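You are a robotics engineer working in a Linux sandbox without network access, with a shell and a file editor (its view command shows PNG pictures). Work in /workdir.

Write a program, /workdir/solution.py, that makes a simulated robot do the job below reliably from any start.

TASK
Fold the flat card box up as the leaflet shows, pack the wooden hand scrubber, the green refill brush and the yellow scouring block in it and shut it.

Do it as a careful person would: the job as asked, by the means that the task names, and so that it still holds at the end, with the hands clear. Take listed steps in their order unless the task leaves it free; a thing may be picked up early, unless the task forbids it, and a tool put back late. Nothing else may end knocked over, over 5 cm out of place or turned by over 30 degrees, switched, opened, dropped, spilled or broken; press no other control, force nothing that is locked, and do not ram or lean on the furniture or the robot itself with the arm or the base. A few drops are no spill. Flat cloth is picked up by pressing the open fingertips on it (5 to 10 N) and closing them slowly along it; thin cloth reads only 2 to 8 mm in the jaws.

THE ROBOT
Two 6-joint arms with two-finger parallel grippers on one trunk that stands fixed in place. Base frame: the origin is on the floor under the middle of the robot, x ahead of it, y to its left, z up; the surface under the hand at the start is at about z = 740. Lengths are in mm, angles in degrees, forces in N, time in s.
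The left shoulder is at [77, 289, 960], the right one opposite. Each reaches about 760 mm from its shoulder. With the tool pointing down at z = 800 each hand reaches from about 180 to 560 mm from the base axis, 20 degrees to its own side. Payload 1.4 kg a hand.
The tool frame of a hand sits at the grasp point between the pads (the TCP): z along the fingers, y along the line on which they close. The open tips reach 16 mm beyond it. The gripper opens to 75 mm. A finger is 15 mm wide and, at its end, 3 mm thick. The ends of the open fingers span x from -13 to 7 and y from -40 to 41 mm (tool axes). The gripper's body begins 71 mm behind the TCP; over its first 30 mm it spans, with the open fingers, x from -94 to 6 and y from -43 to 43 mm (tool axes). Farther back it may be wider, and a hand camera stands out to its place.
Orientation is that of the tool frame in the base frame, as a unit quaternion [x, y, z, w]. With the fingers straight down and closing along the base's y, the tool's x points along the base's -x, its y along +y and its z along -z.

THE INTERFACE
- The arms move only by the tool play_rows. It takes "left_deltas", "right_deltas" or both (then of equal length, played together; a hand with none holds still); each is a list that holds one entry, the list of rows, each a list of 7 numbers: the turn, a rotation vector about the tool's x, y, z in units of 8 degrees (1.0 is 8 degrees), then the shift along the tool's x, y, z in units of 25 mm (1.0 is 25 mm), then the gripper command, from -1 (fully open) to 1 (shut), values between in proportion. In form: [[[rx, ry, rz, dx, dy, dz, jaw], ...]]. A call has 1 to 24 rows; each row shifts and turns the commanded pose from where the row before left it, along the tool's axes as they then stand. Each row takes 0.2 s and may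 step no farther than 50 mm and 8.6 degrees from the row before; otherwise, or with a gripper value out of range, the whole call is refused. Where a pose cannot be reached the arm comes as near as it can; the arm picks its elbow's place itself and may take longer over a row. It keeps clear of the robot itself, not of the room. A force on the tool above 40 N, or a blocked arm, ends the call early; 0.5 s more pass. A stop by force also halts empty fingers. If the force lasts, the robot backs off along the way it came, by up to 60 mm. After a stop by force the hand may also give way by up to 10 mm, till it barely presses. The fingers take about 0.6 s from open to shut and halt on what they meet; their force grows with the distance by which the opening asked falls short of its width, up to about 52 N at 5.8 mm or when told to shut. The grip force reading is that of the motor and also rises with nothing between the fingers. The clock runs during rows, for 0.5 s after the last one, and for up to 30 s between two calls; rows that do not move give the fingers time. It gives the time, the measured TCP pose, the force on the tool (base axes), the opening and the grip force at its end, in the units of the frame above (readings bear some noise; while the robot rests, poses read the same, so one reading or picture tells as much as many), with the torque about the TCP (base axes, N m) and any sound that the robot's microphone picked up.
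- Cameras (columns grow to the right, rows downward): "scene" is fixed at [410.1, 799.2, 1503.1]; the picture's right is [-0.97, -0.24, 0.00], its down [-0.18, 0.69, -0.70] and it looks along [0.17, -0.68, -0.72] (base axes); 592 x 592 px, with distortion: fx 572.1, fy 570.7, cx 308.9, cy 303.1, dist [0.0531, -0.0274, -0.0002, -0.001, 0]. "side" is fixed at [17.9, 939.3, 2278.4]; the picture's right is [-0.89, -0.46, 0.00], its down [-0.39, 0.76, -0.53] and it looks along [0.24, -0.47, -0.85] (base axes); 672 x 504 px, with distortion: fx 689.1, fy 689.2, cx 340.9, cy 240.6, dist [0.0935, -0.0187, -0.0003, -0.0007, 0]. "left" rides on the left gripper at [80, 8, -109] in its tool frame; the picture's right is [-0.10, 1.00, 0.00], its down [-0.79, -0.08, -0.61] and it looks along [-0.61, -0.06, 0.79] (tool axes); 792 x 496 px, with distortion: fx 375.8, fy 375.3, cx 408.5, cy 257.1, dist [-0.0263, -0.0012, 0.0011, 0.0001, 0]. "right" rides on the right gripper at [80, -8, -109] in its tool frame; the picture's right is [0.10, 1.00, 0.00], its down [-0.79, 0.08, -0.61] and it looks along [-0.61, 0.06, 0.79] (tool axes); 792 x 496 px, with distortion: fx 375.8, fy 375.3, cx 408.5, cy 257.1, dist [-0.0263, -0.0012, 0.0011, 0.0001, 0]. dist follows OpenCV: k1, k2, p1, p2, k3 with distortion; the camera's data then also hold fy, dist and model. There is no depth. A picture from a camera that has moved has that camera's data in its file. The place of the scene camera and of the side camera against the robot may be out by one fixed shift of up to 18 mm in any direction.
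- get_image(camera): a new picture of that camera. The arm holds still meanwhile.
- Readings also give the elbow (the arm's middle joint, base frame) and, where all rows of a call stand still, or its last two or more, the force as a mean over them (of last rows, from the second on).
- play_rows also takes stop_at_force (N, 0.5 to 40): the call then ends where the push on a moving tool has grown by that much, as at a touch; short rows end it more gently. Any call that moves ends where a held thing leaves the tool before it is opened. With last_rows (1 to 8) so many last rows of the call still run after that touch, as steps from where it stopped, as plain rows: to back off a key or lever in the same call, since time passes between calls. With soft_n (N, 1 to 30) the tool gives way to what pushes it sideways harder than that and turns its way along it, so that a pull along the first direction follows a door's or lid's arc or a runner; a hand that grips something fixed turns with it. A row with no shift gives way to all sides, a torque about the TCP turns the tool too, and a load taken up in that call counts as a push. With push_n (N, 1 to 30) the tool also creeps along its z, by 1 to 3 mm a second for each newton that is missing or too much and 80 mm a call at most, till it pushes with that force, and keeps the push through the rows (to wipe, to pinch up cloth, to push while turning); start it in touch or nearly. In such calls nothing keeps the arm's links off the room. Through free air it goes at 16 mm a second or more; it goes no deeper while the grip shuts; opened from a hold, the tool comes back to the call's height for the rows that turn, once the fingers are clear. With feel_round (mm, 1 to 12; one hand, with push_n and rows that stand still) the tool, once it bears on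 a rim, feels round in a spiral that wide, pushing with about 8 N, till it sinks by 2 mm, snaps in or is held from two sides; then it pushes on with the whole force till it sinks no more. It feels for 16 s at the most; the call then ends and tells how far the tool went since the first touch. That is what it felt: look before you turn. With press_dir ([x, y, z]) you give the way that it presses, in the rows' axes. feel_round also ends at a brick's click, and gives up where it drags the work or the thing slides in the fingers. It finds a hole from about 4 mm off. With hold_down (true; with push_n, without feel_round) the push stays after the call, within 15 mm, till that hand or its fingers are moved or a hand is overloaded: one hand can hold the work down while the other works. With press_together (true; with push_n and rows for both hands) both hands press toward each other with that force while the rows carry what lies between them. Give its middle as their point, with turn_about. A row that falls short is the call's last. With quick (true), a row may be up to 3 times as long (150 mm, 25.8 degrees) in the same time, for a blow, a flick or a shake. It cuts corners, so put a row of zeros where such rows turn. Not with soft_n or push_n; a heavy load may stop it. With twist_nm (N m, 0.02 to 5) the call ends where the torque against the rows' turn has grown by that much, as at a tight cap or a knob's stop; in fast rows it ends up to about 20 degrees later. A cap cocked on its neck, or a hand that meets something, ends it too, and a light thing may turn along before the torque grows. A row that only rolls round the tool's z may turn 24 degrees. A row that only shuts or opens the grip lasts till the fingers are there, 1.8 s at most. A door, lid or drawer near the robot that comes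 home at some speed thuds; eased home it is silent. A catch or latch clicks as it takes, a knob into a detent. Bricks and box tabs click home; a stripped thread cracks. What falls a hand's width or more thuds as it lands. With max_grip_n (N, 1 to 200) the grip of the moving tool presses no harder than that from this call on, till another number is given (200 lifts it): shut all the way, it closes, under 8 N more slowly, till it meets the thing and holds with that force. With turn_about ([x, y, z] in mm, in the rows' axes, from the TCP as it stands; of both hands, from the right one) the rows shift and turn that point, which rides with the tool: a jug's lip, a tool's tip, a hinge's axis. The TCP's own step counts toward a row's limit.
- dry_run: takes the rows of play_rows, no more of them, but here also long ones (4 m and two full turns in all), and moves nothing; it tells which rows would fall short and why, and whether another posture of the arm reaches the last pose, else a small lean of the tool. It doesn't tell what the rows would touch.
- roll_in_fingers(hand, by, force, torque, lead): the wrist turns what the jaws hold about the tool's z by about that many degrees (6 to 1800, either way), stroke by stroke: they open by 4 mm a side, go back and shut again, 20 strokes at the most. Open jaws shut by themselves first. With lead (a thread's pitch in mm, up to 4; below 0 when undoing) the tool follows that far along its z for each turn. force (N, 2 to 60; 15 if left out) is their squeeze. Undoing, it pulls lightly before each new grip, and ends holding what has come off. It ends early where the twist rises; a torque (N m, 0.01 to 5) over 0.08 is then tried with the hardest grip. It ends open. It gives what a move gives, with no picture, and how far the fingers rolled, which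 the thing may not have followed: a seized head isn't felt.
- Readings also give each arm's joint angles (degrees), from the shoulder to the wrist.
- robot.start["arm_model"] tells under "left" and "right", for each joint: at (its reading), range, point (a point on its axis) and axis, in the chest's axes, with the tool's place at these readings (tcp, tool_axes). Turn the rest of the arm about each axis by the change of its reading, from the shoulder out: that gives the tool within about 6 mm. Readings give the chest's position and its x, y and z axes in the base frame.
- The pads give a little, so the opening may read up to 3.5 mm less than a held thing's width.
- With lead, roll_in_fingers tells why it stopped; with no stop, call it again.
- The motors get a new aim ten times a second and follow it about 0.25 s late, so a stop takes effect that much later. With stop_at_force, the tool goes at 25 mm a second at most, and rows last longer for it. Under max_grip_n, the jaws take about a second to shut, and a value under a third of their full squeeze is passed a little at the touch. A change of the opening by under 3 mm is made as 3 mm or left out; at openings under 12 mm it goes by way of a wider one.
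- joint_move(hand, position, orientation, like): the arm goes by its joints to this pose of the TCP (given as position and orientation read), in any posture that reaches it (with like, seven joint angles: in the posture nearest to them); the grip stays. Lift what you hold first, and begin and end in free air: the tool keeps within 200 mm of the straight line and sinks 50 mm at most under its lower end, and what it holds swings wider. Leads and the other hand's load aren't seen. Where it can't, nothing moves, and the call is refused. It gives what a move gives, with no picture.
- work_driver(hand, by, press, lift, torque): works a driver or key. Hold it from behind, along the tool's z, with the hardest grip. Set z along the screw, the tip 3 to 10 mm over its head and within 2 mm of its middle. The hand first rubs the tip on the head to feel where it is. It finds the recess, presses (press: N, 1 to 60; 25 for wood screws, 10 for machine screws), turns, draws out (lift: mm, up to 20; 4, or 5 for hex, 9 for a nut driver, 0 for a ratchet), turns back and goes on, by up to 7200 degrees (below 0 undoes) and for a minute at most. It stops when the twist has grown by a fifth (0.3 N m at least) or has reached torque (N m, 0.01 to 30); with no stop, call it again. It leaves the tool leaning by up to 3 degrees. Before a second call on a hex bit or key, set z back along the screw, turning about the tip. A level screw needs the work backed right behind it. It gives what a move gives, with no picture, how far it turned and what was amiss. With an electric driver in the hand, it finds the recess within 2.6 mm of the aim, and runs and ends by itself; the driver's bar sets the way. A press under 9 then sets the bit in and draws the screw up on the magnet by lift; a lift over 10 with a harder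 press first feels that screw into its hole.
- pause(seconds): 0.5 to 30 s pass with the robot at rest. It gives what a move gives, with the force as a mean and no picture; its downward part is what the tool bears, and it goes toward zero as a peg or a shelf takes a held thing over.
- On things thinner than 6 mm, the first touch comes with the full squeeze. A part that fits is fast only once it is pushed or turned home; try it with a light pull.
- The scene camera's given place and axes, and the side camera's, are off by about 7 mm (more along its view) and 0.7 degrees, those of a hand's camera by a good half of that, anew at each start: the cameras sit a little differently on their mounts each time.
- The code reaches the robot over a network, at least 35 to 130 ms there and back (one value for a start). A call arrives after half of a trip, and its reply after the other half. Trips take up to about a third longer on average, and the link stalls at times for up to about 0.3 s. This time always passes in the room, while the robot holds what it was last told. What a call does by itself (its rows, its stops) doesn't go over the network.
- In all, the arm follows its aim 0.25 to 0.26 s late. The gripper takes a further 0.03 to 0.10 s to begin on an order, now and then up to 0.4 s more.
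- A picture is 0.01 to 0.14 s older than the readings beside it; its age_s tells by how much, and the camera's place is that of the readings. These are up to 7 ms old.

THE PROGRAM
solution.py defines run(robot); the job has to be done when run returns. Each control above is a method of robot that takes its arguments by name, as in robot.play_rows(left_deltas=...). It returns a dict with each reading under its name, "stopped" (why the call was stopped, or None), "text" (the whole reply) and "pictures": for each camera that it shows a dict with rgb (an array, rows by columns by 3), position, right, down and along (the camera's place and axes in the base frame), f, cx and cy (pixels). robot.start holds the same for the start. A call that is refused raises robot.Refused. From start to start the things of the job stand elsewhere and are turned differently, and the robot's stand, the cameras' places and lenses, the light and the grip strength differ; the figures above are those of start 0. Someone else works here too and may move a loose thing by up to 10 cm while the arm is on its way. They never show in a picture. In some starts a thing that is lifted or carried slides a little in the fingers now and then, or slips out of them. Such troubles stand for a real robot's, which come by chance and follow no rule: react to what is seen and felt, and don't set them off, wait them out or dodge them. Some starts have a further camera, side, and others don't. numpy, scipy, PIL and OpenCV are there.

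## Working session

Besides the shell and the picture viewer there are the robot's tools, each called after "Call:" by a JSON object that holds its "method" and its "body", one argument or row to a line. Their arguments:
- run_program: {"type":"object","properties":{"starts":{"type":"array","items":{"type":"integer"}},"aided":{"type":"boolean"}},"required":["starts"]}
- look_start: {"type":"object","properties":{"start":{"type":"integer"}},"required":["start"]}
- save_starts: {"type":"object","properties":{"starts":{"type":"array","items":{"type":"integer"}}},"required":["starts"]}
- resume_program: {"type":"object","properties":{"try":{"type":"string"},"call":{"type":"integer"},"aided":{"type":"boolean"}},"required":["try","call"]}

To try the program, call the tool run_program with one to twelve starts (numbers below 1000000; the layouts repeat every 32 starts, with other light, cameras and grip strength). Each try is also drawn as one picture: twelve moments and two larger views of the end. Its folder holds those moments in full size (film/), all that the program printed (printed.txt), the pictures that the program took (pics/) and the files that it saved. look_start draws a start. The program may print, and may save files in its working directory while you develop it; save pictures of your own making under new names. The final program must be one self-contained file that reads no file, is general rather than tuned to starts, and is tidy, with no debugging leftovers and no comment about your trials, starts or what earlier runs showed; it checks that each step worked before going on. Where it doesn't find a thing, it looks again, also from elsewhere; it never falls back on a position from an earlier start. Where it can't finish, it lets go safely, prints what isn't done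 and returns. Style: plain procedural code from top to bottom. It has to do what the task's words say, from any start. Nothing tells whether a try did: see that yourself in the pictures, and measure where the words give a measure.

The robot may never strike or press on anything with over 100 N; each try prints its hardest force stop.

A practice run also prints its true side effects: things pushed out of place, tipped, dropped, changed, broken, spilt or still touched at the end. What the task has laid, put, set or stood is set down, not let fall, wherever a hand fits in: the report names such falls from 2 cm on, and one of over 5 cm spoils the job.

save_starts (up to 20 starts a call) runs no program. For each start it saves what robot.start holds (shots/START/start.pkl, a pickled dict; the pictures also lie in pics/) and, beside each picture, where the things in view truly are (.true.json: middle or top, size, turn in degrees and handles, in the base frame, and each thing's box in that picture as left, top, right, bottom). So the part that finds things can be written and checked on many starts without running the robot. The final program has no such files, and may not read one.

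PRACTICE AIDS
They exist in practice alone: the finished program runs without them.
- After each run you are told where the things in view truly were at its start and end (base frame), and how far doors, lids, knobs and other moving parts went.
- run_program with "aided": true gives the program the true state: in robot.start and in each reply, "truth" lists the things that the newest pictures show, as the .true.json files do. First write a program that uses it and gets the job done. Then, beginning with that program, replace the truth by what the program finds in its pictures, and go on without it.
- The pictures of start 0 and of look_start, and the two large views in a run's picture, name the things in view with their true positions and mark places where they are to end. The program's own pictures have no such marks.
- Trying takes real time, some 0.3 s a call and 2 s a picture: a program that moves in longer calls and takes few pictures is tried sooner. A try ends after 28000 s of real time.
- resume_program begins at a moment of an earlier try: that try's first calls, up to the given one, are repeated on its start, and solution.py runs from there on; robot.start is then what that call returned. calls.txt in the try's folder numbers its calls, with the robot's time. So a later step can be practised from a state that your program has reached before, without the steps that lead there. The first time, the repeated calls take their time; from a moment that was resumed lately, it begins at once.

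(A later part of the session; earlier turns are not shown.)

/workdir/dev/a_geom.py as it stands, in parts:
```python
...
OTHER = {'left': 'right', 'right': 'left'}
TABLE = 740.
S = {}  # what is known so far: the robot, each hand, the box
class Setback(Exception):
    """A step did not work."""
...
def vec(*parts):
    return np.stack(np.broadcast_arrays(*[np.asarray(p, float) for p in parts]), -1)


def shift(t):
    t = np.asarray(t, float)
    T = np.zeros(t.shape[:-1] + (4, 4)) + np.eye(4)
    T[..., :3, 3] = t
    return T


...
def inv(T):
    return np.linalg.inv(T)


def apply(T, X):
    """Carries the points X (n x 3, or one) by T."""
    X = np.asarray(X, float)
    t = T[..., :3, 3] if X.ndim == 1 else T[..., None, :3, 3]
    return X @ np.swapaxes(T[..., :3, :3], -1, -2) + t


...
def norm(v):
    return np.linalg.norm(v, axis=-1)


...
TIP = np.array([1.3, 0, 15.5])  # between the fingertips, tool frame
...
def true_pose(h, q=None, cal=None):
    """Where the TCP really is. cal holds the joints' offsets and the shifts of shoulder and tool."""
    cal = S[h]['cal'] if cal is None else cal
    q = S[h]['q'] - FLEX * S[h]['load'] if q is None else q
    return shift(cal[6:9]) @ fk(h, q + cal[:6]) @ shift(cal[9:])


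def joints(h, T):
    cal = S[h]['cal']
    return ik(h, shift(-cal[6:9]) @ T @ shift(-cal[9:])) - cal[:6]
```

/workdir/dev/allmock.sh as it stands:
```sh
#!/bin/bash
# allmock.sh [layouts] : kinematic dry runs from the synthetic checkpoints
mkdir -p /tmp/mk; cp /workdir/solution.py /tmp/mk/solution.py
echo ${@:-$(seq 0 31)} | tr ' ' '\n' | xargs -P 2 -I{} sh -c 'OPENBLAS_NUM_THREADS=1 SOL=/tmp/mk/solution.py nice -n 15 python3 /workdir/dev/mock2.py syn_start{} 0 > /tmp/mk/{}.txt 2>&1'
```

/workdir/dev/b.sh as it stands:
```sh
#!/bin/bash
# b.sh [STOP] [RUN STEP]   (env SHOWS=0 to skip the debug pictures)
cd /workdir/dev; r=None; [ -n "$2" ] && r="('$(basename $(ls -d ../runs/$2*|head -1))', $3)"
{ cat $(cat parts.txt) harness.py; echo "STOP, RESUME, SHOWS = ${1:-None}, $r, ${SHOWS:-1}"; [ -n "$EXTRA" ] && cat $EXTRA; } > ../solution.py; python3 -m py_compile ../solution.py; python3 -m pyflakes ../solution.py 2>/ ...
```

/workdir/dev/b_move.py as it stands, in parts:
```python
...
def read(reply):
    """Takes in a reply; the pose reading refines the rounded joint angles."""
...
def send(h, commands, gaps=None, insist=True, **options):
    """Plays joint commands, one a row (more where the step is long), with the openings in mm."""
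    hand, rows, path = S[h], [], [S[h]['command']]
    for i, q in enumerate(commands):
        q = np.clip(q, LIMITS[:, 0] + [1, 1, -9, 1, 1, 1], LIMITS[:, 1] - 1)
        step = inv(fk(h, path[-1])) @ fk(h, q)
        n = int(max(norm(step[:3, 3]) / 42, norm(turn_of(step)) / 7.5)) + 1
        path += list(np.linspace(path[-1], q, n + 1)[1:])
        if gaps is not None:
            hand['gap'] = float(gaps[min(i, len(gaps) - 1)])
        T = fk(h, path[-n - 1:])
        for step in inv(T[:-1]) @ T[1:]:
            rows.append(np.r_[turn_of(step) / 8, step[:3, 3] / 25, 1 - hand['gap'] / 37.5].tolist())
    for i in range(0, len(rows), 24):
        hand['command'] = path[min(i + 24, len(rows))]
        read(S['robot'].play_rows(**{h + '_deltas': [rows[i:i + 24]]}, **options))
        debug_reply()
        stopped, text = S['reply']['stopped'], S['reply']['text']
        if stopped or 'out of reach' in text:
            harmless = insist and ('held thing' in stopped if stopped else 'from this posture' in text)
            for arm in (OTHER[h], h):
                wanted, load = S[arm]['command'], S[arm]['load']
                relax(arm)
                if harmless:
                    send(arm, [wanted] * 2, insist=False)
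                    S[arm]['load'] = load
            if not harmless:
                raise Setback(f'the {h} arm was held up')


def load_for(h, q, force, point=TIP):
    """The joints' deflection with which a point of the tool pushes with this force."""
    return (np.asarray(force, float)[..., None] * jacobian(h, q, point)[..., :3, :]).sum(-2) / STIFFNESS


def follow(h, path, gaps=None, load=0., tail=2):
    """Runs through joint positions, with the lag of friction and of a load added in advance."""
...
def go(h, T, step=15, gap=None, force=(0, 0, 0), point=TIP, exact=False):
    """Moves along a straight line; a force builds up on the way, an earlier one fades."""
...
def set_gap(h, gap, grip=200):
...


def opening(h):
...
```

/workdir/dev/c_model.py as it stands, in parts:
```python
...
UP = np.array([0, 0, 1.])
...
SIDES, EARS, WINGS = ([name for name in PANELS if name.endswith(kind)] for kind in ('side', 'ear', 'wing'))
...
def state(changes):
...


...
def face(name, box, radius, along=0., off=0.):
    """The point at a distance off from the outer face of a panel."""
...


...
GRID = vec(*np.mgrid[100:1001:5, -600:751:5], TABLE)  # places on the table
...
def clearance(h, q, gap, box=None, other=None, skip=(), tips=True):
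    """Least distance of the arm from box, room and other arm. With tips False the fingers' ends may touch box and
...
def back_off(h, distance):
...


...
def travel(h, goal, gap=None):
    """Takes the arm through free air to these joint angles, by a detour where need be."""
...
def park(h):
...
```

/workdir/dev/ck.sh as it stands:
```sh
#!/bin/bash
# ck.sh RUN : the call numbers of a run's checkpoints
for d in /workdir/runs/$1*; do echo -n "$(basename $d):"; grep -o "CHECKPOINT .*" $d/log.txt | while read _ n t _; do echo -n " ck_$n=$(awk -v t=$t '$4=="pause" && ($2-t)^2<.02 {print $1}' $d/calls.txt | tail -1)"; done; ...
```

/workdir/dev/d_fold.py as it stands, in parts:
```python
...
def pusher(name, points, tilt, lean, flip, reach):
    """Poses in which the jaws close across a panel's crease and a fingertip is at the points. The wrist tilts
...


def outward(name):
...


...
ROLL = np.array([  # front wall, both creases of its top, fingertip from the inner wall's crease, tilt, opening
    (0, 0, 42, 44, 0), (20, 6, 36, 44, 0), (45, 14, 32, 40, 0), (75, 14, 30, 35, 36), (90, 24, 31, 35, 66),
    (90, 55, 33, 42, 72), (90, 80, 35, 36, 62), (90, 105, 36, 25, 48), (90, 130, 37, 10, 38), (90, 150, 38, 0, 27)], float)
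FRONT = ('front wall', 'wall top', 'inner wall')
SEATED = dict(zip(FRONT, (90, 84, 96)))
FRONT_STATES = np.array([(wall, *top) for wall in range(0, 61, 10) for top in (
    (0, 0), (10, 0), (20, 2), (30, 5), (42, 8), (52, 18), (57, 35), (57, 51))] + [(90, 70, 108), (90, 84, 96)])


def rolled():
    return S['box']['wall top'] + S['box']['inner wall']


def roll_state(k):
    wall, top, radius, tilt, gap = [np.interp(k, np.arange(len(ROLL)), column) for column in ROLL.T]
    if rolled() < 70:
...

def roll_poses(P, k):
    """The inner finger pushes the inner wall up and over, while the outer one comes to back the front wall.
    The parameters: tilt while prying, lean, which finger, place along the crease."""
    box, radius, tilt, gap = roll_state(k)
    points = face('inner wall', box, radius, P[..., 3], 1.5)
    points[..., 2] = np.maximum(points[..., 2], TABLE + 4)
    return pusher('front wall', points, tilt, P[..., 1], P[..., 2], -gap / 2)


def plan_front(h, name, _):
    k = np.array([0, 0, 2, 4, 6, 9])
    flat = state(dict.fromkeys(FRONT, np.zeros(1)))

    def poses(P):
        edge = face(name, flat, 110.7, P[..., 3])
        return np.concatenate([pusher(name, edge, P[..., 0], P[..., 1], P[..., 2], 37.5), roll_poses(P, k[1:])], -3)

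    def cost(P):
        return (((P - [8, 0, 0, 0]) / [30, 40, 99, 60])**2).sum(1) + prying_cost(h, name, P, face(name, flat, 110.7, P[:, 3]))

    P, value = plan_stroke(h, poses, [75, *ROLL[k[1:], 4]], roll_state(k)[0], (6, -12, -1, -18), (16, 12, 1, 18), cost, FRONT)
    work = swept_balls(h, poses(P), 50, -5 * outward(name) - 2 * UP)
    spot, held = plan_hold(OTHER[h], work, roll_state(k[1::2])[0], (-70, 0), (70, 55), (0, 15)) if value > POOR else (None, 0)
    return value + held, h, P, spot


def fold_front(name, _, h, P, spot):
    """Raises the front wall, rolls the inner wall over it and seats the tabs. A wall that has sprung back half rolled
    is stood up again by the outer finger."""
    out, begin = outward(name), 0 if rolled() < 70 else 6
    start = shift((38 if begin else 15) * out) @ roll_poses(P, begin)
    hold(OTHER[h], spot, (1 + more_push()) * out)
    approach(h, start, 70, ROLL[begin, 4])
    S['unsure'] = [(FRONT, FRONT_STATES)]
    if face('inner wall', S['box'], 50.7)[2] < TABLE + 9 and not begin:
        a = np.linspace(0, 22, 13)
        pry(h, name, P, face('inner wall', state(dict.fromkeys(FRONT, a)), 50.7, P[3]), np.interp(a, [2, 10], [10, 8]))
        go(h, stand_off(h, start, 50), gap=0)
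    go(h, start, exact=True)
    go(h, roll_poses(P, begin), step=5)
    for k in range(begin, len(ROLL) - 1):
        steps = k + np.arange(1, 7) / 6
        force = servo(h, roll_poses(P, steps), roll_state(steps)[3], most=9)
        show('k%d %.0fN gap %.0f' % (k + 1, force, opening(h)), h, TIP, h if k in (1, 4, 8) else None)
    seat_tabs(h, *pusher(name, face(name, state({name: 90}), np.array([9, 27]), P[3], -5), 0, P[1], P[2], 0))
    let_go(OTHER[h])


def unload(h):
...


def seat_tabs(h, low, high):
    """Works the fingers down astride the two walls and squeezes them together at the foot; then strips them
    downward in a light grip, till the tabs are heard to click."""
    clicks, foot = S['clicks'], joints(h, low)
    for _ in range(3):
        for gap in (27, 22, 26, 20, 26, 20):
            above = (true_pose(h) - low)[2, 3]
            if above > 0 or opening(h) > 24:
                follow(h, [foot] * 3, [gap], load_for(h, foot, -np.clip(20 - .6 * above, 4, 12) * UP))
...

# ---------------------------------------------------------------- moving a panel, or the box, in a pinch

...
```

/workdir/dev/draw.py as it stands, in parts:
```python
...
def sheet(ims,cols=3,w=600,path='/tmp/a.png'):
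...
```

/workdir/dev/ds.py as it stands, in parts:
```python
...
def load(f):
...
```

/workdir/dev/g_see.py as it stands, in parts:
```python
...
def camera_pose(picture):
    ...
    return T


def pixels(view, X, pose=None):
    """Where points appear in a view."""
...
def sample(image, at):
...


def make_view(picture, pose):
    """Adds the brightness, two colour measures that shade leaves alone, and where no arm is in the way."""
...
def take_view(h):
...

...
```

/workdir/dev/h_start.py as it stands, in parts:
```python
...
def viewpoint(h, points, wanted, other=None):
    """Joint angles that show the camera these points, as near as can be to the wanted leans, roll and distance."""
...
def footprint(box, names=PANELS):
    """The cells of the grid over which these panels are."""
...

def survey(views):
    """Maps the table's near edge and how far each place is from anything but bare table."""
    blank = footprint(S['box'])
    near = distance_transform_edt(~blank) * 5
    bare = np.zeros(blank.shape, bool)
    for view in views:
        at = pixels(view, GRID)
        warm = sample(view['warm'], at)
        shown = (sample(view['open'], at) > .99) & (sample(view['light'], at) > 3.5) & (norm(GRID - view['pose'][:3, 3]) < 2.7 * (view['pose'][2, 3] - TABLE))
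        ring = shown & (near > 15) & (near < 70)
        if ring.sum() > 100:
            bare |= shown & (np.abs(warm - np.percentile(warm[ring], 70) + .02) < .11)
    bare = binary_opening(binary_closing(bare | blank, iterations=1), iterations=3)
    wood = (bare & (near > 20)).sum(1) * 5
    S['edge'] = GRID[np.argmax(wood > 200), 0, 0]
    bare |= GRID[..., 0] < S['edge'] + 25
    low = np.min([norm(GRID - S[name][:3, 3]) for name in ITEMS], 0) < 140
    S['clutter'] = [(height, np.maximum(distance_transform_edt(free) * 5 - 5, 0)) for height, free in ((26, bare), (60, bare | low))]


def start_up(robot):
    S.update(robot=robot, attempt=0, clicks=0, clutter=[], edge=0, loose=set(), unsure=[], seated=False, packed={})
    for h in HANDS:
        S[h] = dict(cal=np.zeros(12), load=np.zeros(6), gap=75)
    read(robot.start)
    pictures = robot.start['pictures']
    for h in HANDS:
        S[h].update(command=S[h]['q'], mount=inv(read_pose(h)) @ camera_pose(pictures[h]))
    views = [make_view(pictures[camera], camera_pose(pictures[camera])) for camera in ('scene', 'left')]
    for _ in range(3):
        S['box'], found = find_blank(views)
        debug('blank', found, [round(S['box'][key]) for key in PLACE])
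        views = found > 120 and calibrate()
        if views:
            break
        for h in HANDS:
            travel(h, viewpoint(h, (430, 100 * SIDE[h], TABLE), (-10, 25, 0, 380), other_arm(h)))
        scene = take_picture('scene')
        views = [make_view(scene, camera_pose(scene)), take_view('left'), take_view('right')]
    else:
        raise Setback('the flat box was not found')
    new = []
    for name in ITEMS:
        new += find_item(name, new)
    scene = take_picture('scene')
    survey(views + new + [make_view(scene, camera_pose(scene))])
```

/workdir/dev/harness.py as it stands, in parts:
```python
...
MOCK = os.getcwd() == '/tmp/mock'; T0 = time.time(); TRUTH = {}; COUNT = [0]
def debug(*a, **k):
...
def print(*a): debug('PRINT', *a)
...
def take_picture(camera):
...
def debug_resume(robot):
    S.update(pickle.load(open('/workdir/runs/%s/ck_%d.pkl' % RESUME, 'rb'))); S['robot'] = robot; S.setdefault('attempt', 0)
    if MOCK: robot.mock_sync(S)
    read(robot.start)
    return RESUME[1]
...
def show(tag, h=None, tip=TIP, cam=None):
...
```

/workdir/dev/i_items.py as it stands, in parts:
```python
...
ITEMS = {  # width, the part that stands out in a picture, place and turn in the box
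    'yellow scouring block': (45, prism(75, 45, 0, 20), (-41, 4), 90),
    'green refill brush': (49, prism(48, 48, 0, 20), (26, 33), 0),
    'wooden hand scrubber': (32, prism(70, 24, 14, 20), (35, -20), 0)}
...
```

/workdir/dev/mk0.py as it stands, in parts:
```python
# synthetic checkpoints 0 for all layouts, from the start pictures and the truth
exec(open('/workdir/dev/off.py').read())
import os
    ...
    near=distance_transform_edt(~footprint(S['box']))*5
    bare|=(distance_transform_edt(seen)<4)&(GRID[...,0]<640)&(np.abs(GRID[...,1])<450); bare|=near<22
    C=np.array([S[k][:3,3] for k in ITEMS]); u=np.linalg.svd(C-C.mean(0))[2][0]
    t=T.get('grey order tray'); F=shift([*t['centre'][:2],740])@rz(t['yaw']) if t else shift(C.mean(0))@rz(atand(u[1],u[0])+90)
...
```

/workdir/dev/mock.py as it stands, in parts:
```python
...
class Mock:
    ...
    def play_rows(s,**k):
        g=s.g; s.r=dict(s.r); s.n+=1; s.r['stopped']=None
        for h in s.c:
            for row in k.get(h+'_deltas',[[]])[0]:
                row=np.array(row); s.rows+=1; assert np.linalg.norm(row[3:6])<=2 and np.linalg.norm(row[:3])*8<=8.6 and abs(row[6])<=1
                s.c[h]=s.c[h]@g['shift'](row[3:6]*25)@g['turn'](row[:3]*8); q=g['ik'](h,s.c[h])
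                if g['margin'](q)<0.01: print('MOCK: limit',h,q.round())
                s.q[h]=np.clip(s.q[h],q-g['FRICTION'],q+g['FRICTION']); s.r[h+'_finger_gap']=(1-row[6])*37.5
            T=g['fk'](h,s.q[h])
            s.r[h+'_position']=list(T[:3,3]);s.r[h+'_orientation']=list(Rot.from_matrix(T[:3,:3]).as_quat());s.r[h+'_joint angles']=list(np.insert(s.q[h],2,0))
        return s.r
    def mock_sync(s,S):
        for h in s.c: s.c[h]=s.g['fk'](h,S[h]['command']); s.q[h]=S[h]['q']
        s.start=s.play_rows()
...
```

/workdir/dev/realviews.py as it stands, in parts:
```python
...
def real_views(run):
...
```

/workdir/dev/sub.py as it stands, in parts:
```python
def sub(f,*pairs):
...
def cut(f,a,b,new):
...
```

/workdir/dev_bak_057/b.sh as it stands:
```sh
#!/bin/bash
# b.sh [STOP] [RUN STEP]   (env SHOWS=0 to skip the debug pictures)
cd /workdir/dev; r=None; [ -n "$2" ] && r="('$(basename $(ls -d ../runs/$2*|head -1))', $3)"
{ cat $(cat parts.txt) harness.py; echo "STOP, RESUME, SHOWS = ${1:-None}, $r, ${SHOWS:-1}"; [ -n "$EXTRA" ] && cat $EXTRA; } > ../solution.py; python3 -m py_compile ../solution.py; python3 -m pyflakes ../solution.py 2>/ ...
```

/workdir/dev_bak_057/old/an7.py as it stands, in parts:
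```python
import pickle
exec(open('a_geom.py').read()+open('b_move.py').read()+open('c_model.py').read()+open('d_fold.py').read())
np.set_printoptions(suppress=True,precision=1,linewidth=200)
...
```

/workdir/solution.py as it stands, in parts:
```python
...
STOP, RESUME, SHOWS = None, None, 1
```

```bash
cd /workdir/dev; cat sub.py; cat > ed.py <<'E'
from sub import *
# survey: table edge from pooled rows, with two views of its own
cut('h_start.py','def survey(views):','def start_up(robot):','''def survey(views):
    """Maps the table's near edge and how far each place is from anything but bare table."""
    blank = footprint(S['box'])
    near = distance_transform_edt(~blank) * 5
    tints = []
    for view in views:
        at, eye = pixels(view, GRID), view['pose'][:3, 3]
        warm = sample(view['warm'], at)
        shown = (sample(view['open'], at) > .99) & (sample(view['light'], at) > 3.5) & (norm(GRID - eye) < 2.7 * (eye[2] - TABLE))
        ring = shown & (near > 15) & (near < 90) & (GRID[..., 0] > 330)
        if ring.sum() > 100:
            tints.append(np.ma.array(warm - np.percentile(warm[ring], 70), mask=~shown))
    tints = np.ma.array(tints)
    wood = np.ma.masked_where((near < 15) | (np.abs(GRID[..., 1] - 75) > 400), np.ma.median(tints, 0) > -.07)
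    rows = binary_opening(wood.filled(False).sum(1) > np.maximum(.4 * wood.count(1), 15), iterations=2)
    S['edge'] = GRID[rows.argmax(), 0, 0]
    bare = (np.abs(tints + .02) < .11).filled(False).any(0) | (near < 10) | (GRID[..., 0] < S['edge'] + 15)
    bare = binary_opening(binary_closing(bare, iterations=1), iterations=3) | (GRID[..., 0] < S['edge'] + 15)
    low = np.min([norm(GRID - S[name][:3, 3]) for name in ITEMS], 0) < 140
    S['clutter'] = [(height, np.maximum(distance_transform_edt(free) * 5 - 5, 0)) for height, free in ((26, bare), (60, bare | low))]
    debug('edge', S['edge'])


''')
sub('h_start.py','''    scene = take_picture('scene')
    survey(views + new + [make_view(scene, camera_pose(scene))])''','''    for h, y in (('right', -120), ('left', 250)):
        park(OTHER[h])
        travel(h, viewpoint(h, vec([200, 200, 400, 400], y + np.array([-130, 130, -130, 130]), TABLE), (0, 10, 0, 380)), 0)
        new.append(take_view(h))
    scene = take_picture('scene')
    survey(views + new + [make_view(scene, camera_pose(scene))])''')
# a stop must not take the other hand's hold away
sub('b_move.py','''                if harmless:
                    send(arm''','''                if harmless or insist and arm != h:
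                    send(arm''')
# the roll
cut('d_fold.py','    (0, 0, 42, 44, 0), (20, 6','FRONT = ','''    (0, 0, 42, 44, 0), (10, 26, 38, 44, 0), (8, 58, 16, 44, 0), (45, 45, 12, 42, 0), (90, 42, 16, 40, 36),
    (90, 60, 22, 42, 54), (90, 80, 30, 36, 56), (90, 105, 36, 25, 48), (90, 130, 37, 10, 38), (90, 150, 38, 0, 27)], float)
''')
cut('d_fold.py','FRONT_STATES =','def roll_poses','''FRONT_STATES = np.array([(wall, *top) for wall in range(0, 61, 10) for top in (
    (0, 0), (10, 0), (20, 2), (30, 3), (42, 4), (56, 4), (70, 4), (84, 6), (52, 18), (57, 35), (57, 51))] + [(90, 70, 108), (90, 84, 96)])


def roll_state(k):
    wall, top, radius, tilt, gap = [np.interp(k, np.arange(len(ROLL)), column) for column in ROLL.T]
    return state(dict(zip(FRONT, (wall, top / 2, top / 2)))), radius, tilt, gap


''')
sub('d_fold.py',"    out, begin = outward(name), 0 if rolled() < 70 else 6\n","    out, begin = outward(name), 6 * (S['box'][name] > 30 and S['box']['wall top'] + S['box']['inner wall'] > 75)\n")
sub('d_fold.py',"k = np.array([0, 0, 2, 4, 6, 9])","k = np.array([0, 0, 2, 3, 5, 7, 9])")
sub('d_fold.py',"""    seat_tabs(h, *pusher(name, face(name, state({name: 90}), np.array([9, 27]), P[3], -5), 0, P[1], P[2], 0))""",
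"""    seat_tabs(h, pusher(name, face(name, state({name: 90}), 11, P[3], -5), 0, P[1], P[2], 0))""")
cut('d_fold.py','def seat_tabs','# ---------------------------------------------------------------- moving a panel','''def strip(h, foot, grip):
    """Squeezes the two walls together at their foot, then draws the inner one down in a light grip."""
    clicks, q = S['clicks'], joints(h, foot)
    for gap in (27, 21, 27):
        if gap == 27 or (true_pose(h) - foot)[2, 3] > 5:
            follow(h, [q] * 3, [gap], load_for(h, q, -min((true_pose(h) - foot)[2, 3] / 2, 8) * UP))
            show('down %d' % gap, h)
        if (true_pose(h) - foot)[2, 3] < 5:
            break
    unload(h)
    set_gap(h, 0)
    show('squeezed gap %.1f' % opening(h), h, TIP, h)
    if opening(h) < 5:
        raise Setback('the inner wall is not between the fingers')
    set_gap(h, 0, grip)
    q = joints(h, true_pose(h))
    for force in (10, 16, 22):
        if S['clicks'] < clicks + 2:
            follow(h, [q] * 3, load=load_for(h, q, -force * UP))
            show('strip %d gap %.1f grip %.0f' % (force, opening(h), S['reply'][h + '_gripper_force']), h, TIP, h)


def seat_tabs(h, foot):
    """Strips the inner wall down till its tabs are heard to click into their slots."""
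    clicks = S['clicks']
    for grip in (10, 14, 7, 12):
        try:
            strip(h, foot, grip)
        except Setback as setback:
            print(setback)
        unload(h)
        if S['clicks'] >= clicks + 2:
            S['box'].update(SEATED, **dict.fromkeys(SIDES, 90))
            S.update(seated=True, unsure=[], loose=set())
        if S['seated'] or opening(h) < 5:
            break
        set_gap(h, 16)
        go(h, shift(5 * UP) @ foot, step=5)
    set_gap(h, 30)
    back_off(h, 65)


''')
sub('mock.py',"q=g['ik'](h,s.c[h])\n                if","q=g['ik'](h,s.c[h])\n                if")
sub('mock.py',"            T=g['fk'](h,s.q[h])\n","            ql=s.q[h]-g['S'].get(h,{}).get('load',0); T=g['fk'](h,ql)\n")
sub('mock.py',"list(np.insert(s.q[h],2,0))","list(np.insert(ql,2,0))")
sub('mock.py',"s.q[h]=S[h]['q']","s.q[h]=S[h]['q']+S[h]['load']")
sub('mk0.py',"    survey(views)\n","    survey(views); S['edge']=EDGES[n]\n")
sub('mk0.py',"ims=[]\n","ims=[]\nEDGES=[262,150,215,170,170,328,215,150,170,245,262,222,222,200,278,170,228,262,170,170,160,170,170,290,175,262,172,160,290,298,272,285]\n")
sub('mk0.py',"bare|=near<22\n","bare|=near<22; bare|=(GRID[...,0]<420)&(np.abs(GRID[...,1]-75)<380)\n")
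E
python3 ed.py; grep -n "rolled" *.py | grep -v "^ed\|^t[0-9]"; ./ck.sh 057
```

```text
def sub(f,*pairs):
    f='/workdir/dev/'+f; s=open(f).read()
    for a,b in zip(pairs[::2],pairs[1::2]):
        assert s.count(a)==1,(f,a,s.count(a)); s=s.replace(a,b)
    open(f,'w').write(s)
def cut(f,a,b,new):
    f='/workdir/dev/'+f; s=open(f).read(); i=s.index(a); j=s.index(b,i) if b else len(s)
    open(f,'w').write(s[:i]+new+s[j:])
d_fold.py:305:    """Raises the front wall, rolls the inner wall over it and seats the tabs. A wall that has sprung back half rolled
057_start0: ck_0=39 ck_1=215 ck_2=434 ck_3=470
057_start1: ck_0=43 ck_1=222 ck_2=404 ck_3=438
057_start12: ck_0=36 ck_1=160 ck_2=327 ck_3=343 ck_4=469 ck_5=524 ck_6=665 ck_7=717 ck_8=759 ck_9=879 ck_10=970
057_start5: ck_0=44 ck_1=203 ck_2=462 ck_3=498
057_start9: ck_0=46 ck_1=167 ck_2=355 ck_3=393
```

```bash
cd /workdir/dev; cat > ed.py <<'E'
from sub import *
cut('d_fold.py','def strip(','    unload(h)\n    set_gap(h, 0)','''def strip(h, foot, grip):
    """Squeezes the two walls together at their foot, then draws the inner one down in a light grip."""
    q = joints(h, foot)
    for gap in (27, 21, 27):
        above = (true_pose(h) - foot)[2, 3]
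        if above > 6:
            follow(h, [q] * 3, [gap], load_for(h, q, -min(above / 2, 9) * UP))
            show('down %d' % gap, h)
''')
sub('d_fold.py',"if S['clicks'] < clicks + 2:","if S['clicks'] < 2:","    clicks = S['clicks']\n    for grip","    for grip","if S['clicks'] >= clicks + 2:","if S['clicks'] >= 2:",
"go(h, shift(5 * UP) @ foot, step=5)","go(h, shift(3 * UP) @ foot, step=5, exact=True)")
sub('harness.py',"""    S.update(pickle.load(open('/workdir/runs/%s/ck_%d.pkl' % RESUME, 'rb')))""","""    import glob, re
    runs = [d for d in glob.glob('/workdir/runs/%s*' % RESUME[0]) if MOCK and d.endswith(RESUME[0]) or not MOCK and os.path.exists(d + '/log.txt') and any(abs(float(t) - robot.start['t']) < .3 for t in re.findall('CHECKPOINT %d (\\\\S+)' % RESUME[1], open(d + '/log.txt').read()))]
    S.update(pickle.load(open('%s/ck_%d.pkl' % (runs[0], RESUME[1]), 'rb')))""")
sub('b.sh','''r="('$(basename $(ls -d ../runs/$2*|head -1))', $3)"''','''r="('$2', $3)"''')
E
python3 ed.py; ./b.sh; OPENBLAS_NUM_THREADS=1 python3 mk0.py; cat > t2.py <<'E'
exec(open('/workdir/dev/off.py').read()); exec(open('/workdir/dev/realviews.py').read())
ims=[]
for f in sys.argv[1:]:
    V=real_views(f); print(f,end=' '); survey(V)
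    a,b=[c[1]>0 for c in S['clutter']]
    im=np.zeros(a.shape+(3,),np.uint8); im[b]=(0,120,200); im[a]=(90,90,90); im[footprint(S['box'])]=(255,255,255); im[GRID[...,0]<S['edge']]//=2
    im=cv2.resize(im[::-1,::-1],None,fx=2,fy=2,interpolation=0); cv2.putText(im,f+' edge %d'%S['edge'],(4,16),0,.55,(0,255,0),1); ims.append(im)
sheet(ims,3,400)
E
OPENBLAS_NUM_THREADS=1 python3 t2.py 057_start{5,0,1,9,12} 055_start8
```

```text
edge 260.0
edge 160.0
edge 225.0
edge 205.0
edge 200.0
edge 305.0
edge 215.0
edge 140.0
edge 185.0
edge 215.0
edge 230.0
edge 230.0
edge 220.0
edge 165.0
edge 275.0
edge 225.0
edge 225.0
edge 260.0
edge 195.0
edge 175.0
edge 165.0
edge 140.0
edge 175.0
edge 240.0
edge 215.0
edge 260.0
edge 180.0
edge 165.0
edge 230.0
edge 265.0
edge 275.0
edge 220.0
057_start5 edge 315.0
057_start0 edge 260.0
057_start1 edge 135.0
057_start9 edge 235.0
057_start12 edge 230.0
055_start8 edge 130.0
```

```bash
cd /workdir/dev; cat > t3.py <<'E'
exec(open('/workdir/dev/off.py').read())
S.update(pickle.load(open('/workdir/runs/057_start5/ck_0.pkl','rb'))); S['clutter']=[]
for h, y in (('right', -120), ('left', 250)):
    X=vec([200, 200, 400, 400], y + np.array([-130, 130, -130, 130]), TABLE)
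    q=viewpoint(h,X,(0,10,0,380)); C=true_pose(h,q)@S[h]['mount']; Y=apply(inv(C),X)
    print(h,q,C[:3,3],np.round(Y[:,:2]/Y[:,2:]*100),clearance(h,q,0))
E
OPENBLAS_NUM_THREADS=1 python3 t3.py; OPENBLAS_NUM_THREADS=1 timeout 500 python3 mock2.py syn_start0 0 2>&1 | cut -c1-150 | tail -50
```

```text
right [17.6 10.6 98.5 77.4 72.4 22.3] [ 211.7 -187.1 1090.8] [[-50. -57.]
 [ 33. -58.]
 [-37.   4.]
 [ 26.  -4.]] 86.47037182049598
left [ -2.7  -6.3 113.7  75.8  78.7   2.8] [ 175.1  295.5 1083. ] [[-35. -55.]
 [ 50. -56.]
 [-26.  -3.]
 [ 37.   3.]] 74.34847010615746
== left side 151 right [16.  -1.8 -0.2  2.7 37.6] -0.69
  in place right side -10.36
  place [405 100 -95] -0.63
  route [530. 149.  33.] [405 100 -95] [ 0.5 -1.  -0.7] [95. 76. 75. 87. 80. 70. 68. 71. 75. 72. 72. 69.]
  carry left left side [30.   0.3  0.1 -0.4] 2 -0.0
  carry left left side [30.  -0.1  0.2  0.5] 2 -0.0
== right side 151 right [ 7.9 -0.1 -0.1  0.3 38. ] -0.63
CHECK 1 cpu 12 rows 737
== left front ear 160 left [-13.2  31.6  80.  -24.7 -24.6 -11.6] -0.73
== left back ear 160 left [ -1.9  34.7  40.2   6.5 -11.1 -21.4] -0.43
== right front ear 160 right [ 14.1 -44.3 137.4 -24.4  -5.4 -21.2] -0.69
== right back ear 160 right [ -5.5 -37.  -33.8  -6.7   1.3  91.1] -0.95
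CHECK 2 cpu 21 rows 1560
== left side 93 left left side [30.  -0.1  0.2  0.5] -0.0
== right side 93 right right side [30.   0.2 -0.  -0.6] -0.0
CHECK 3 cpu 22 rows 1696
  in place front wall -13.82
  place [380 100   0] -0.28
  route [405. 100. -95.] [380 100   0] [ 0.5 -1.  -0.7] [70. 68. 68. 68. 58. 45. 35. 35. 38. 45. 55. 55.]
  carry left right side [30.   7.5  5.  -0.9] 4 -0.0
== front wall 0 right [ 8.  -0.1 -0.2  0.2] -0.28
CHECK 4 cpu 29 rows 2263
== back wall 0 left right side [ 30.   12.8 -21.1   0.4] -0.63
CHECK 5 cpu 30 rows 2409
  in place right lid wing -4.22
  place [ 290  110 -100] -0.67
  route [380. 100.  -0.] [ 290  110 -100] [ 0.5 -1.  -0.7] [73. 62. 53. 46. 41. 39. 39. 41. 44. 49. 48. 28.]
  carry left left side [30.   0.7 16.6  0.4] 4 -0.02
== left lid wing 160 left [   8.    -1.3    0.8 -211.3   38. ] -0.67
== right lid wing 160 right [ 10.    4.9  -0.  208.4  39.4] -0.58
CHECK 6 cpu 38 rows 3048
  in place base -2.94
  place [390 110  -8] -0.48
  route [ 290.  110. -100.] [390 110  -8] [ 0.5 -1.  -0.7] [48. 52. 49. 47. 47. 47. 50. 54. 60. 69. 79. 90.]
  carry left left side [30.   1.3 16.6  1. ] 4 -0.02
== base 0 left left side [30.  0. -0. -1.] -0.48
CHECK 7 cpu 53 rows 3268
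== lid flap 0 left [18.  -2.2 26.9  0.1] -0.55
CHECK 8 cpu 56 rows 3493
== pack yellow scouring block right [ -9.5  -0.3 160.7 -11.8] -0.01
  glance at yellow scouring block 0 0 0
== pack green refill brush right [-22.4   0.9 -54.1  53.5] -0.08
  glance at green refill brush 0 0 0
== pack wooden hand scrubber right [-8.5  6.2 -0.5 -6.2] -0.11
  glance at wooden hand scrubber 0 0 0
CHECK 9 cpu 58 rows 3824
== lid 0 left [-5.4  0.1  0.1] [  0.    0.1   0.1 -29.8] -0.48
CHECK 10 cpu 61 rows 4156
```

```bash
cd /workdir/dev; ./b.sh; (./allmock.sh > /dev/null 2>&1 &); sleep 3
```

```text
(no output)
```

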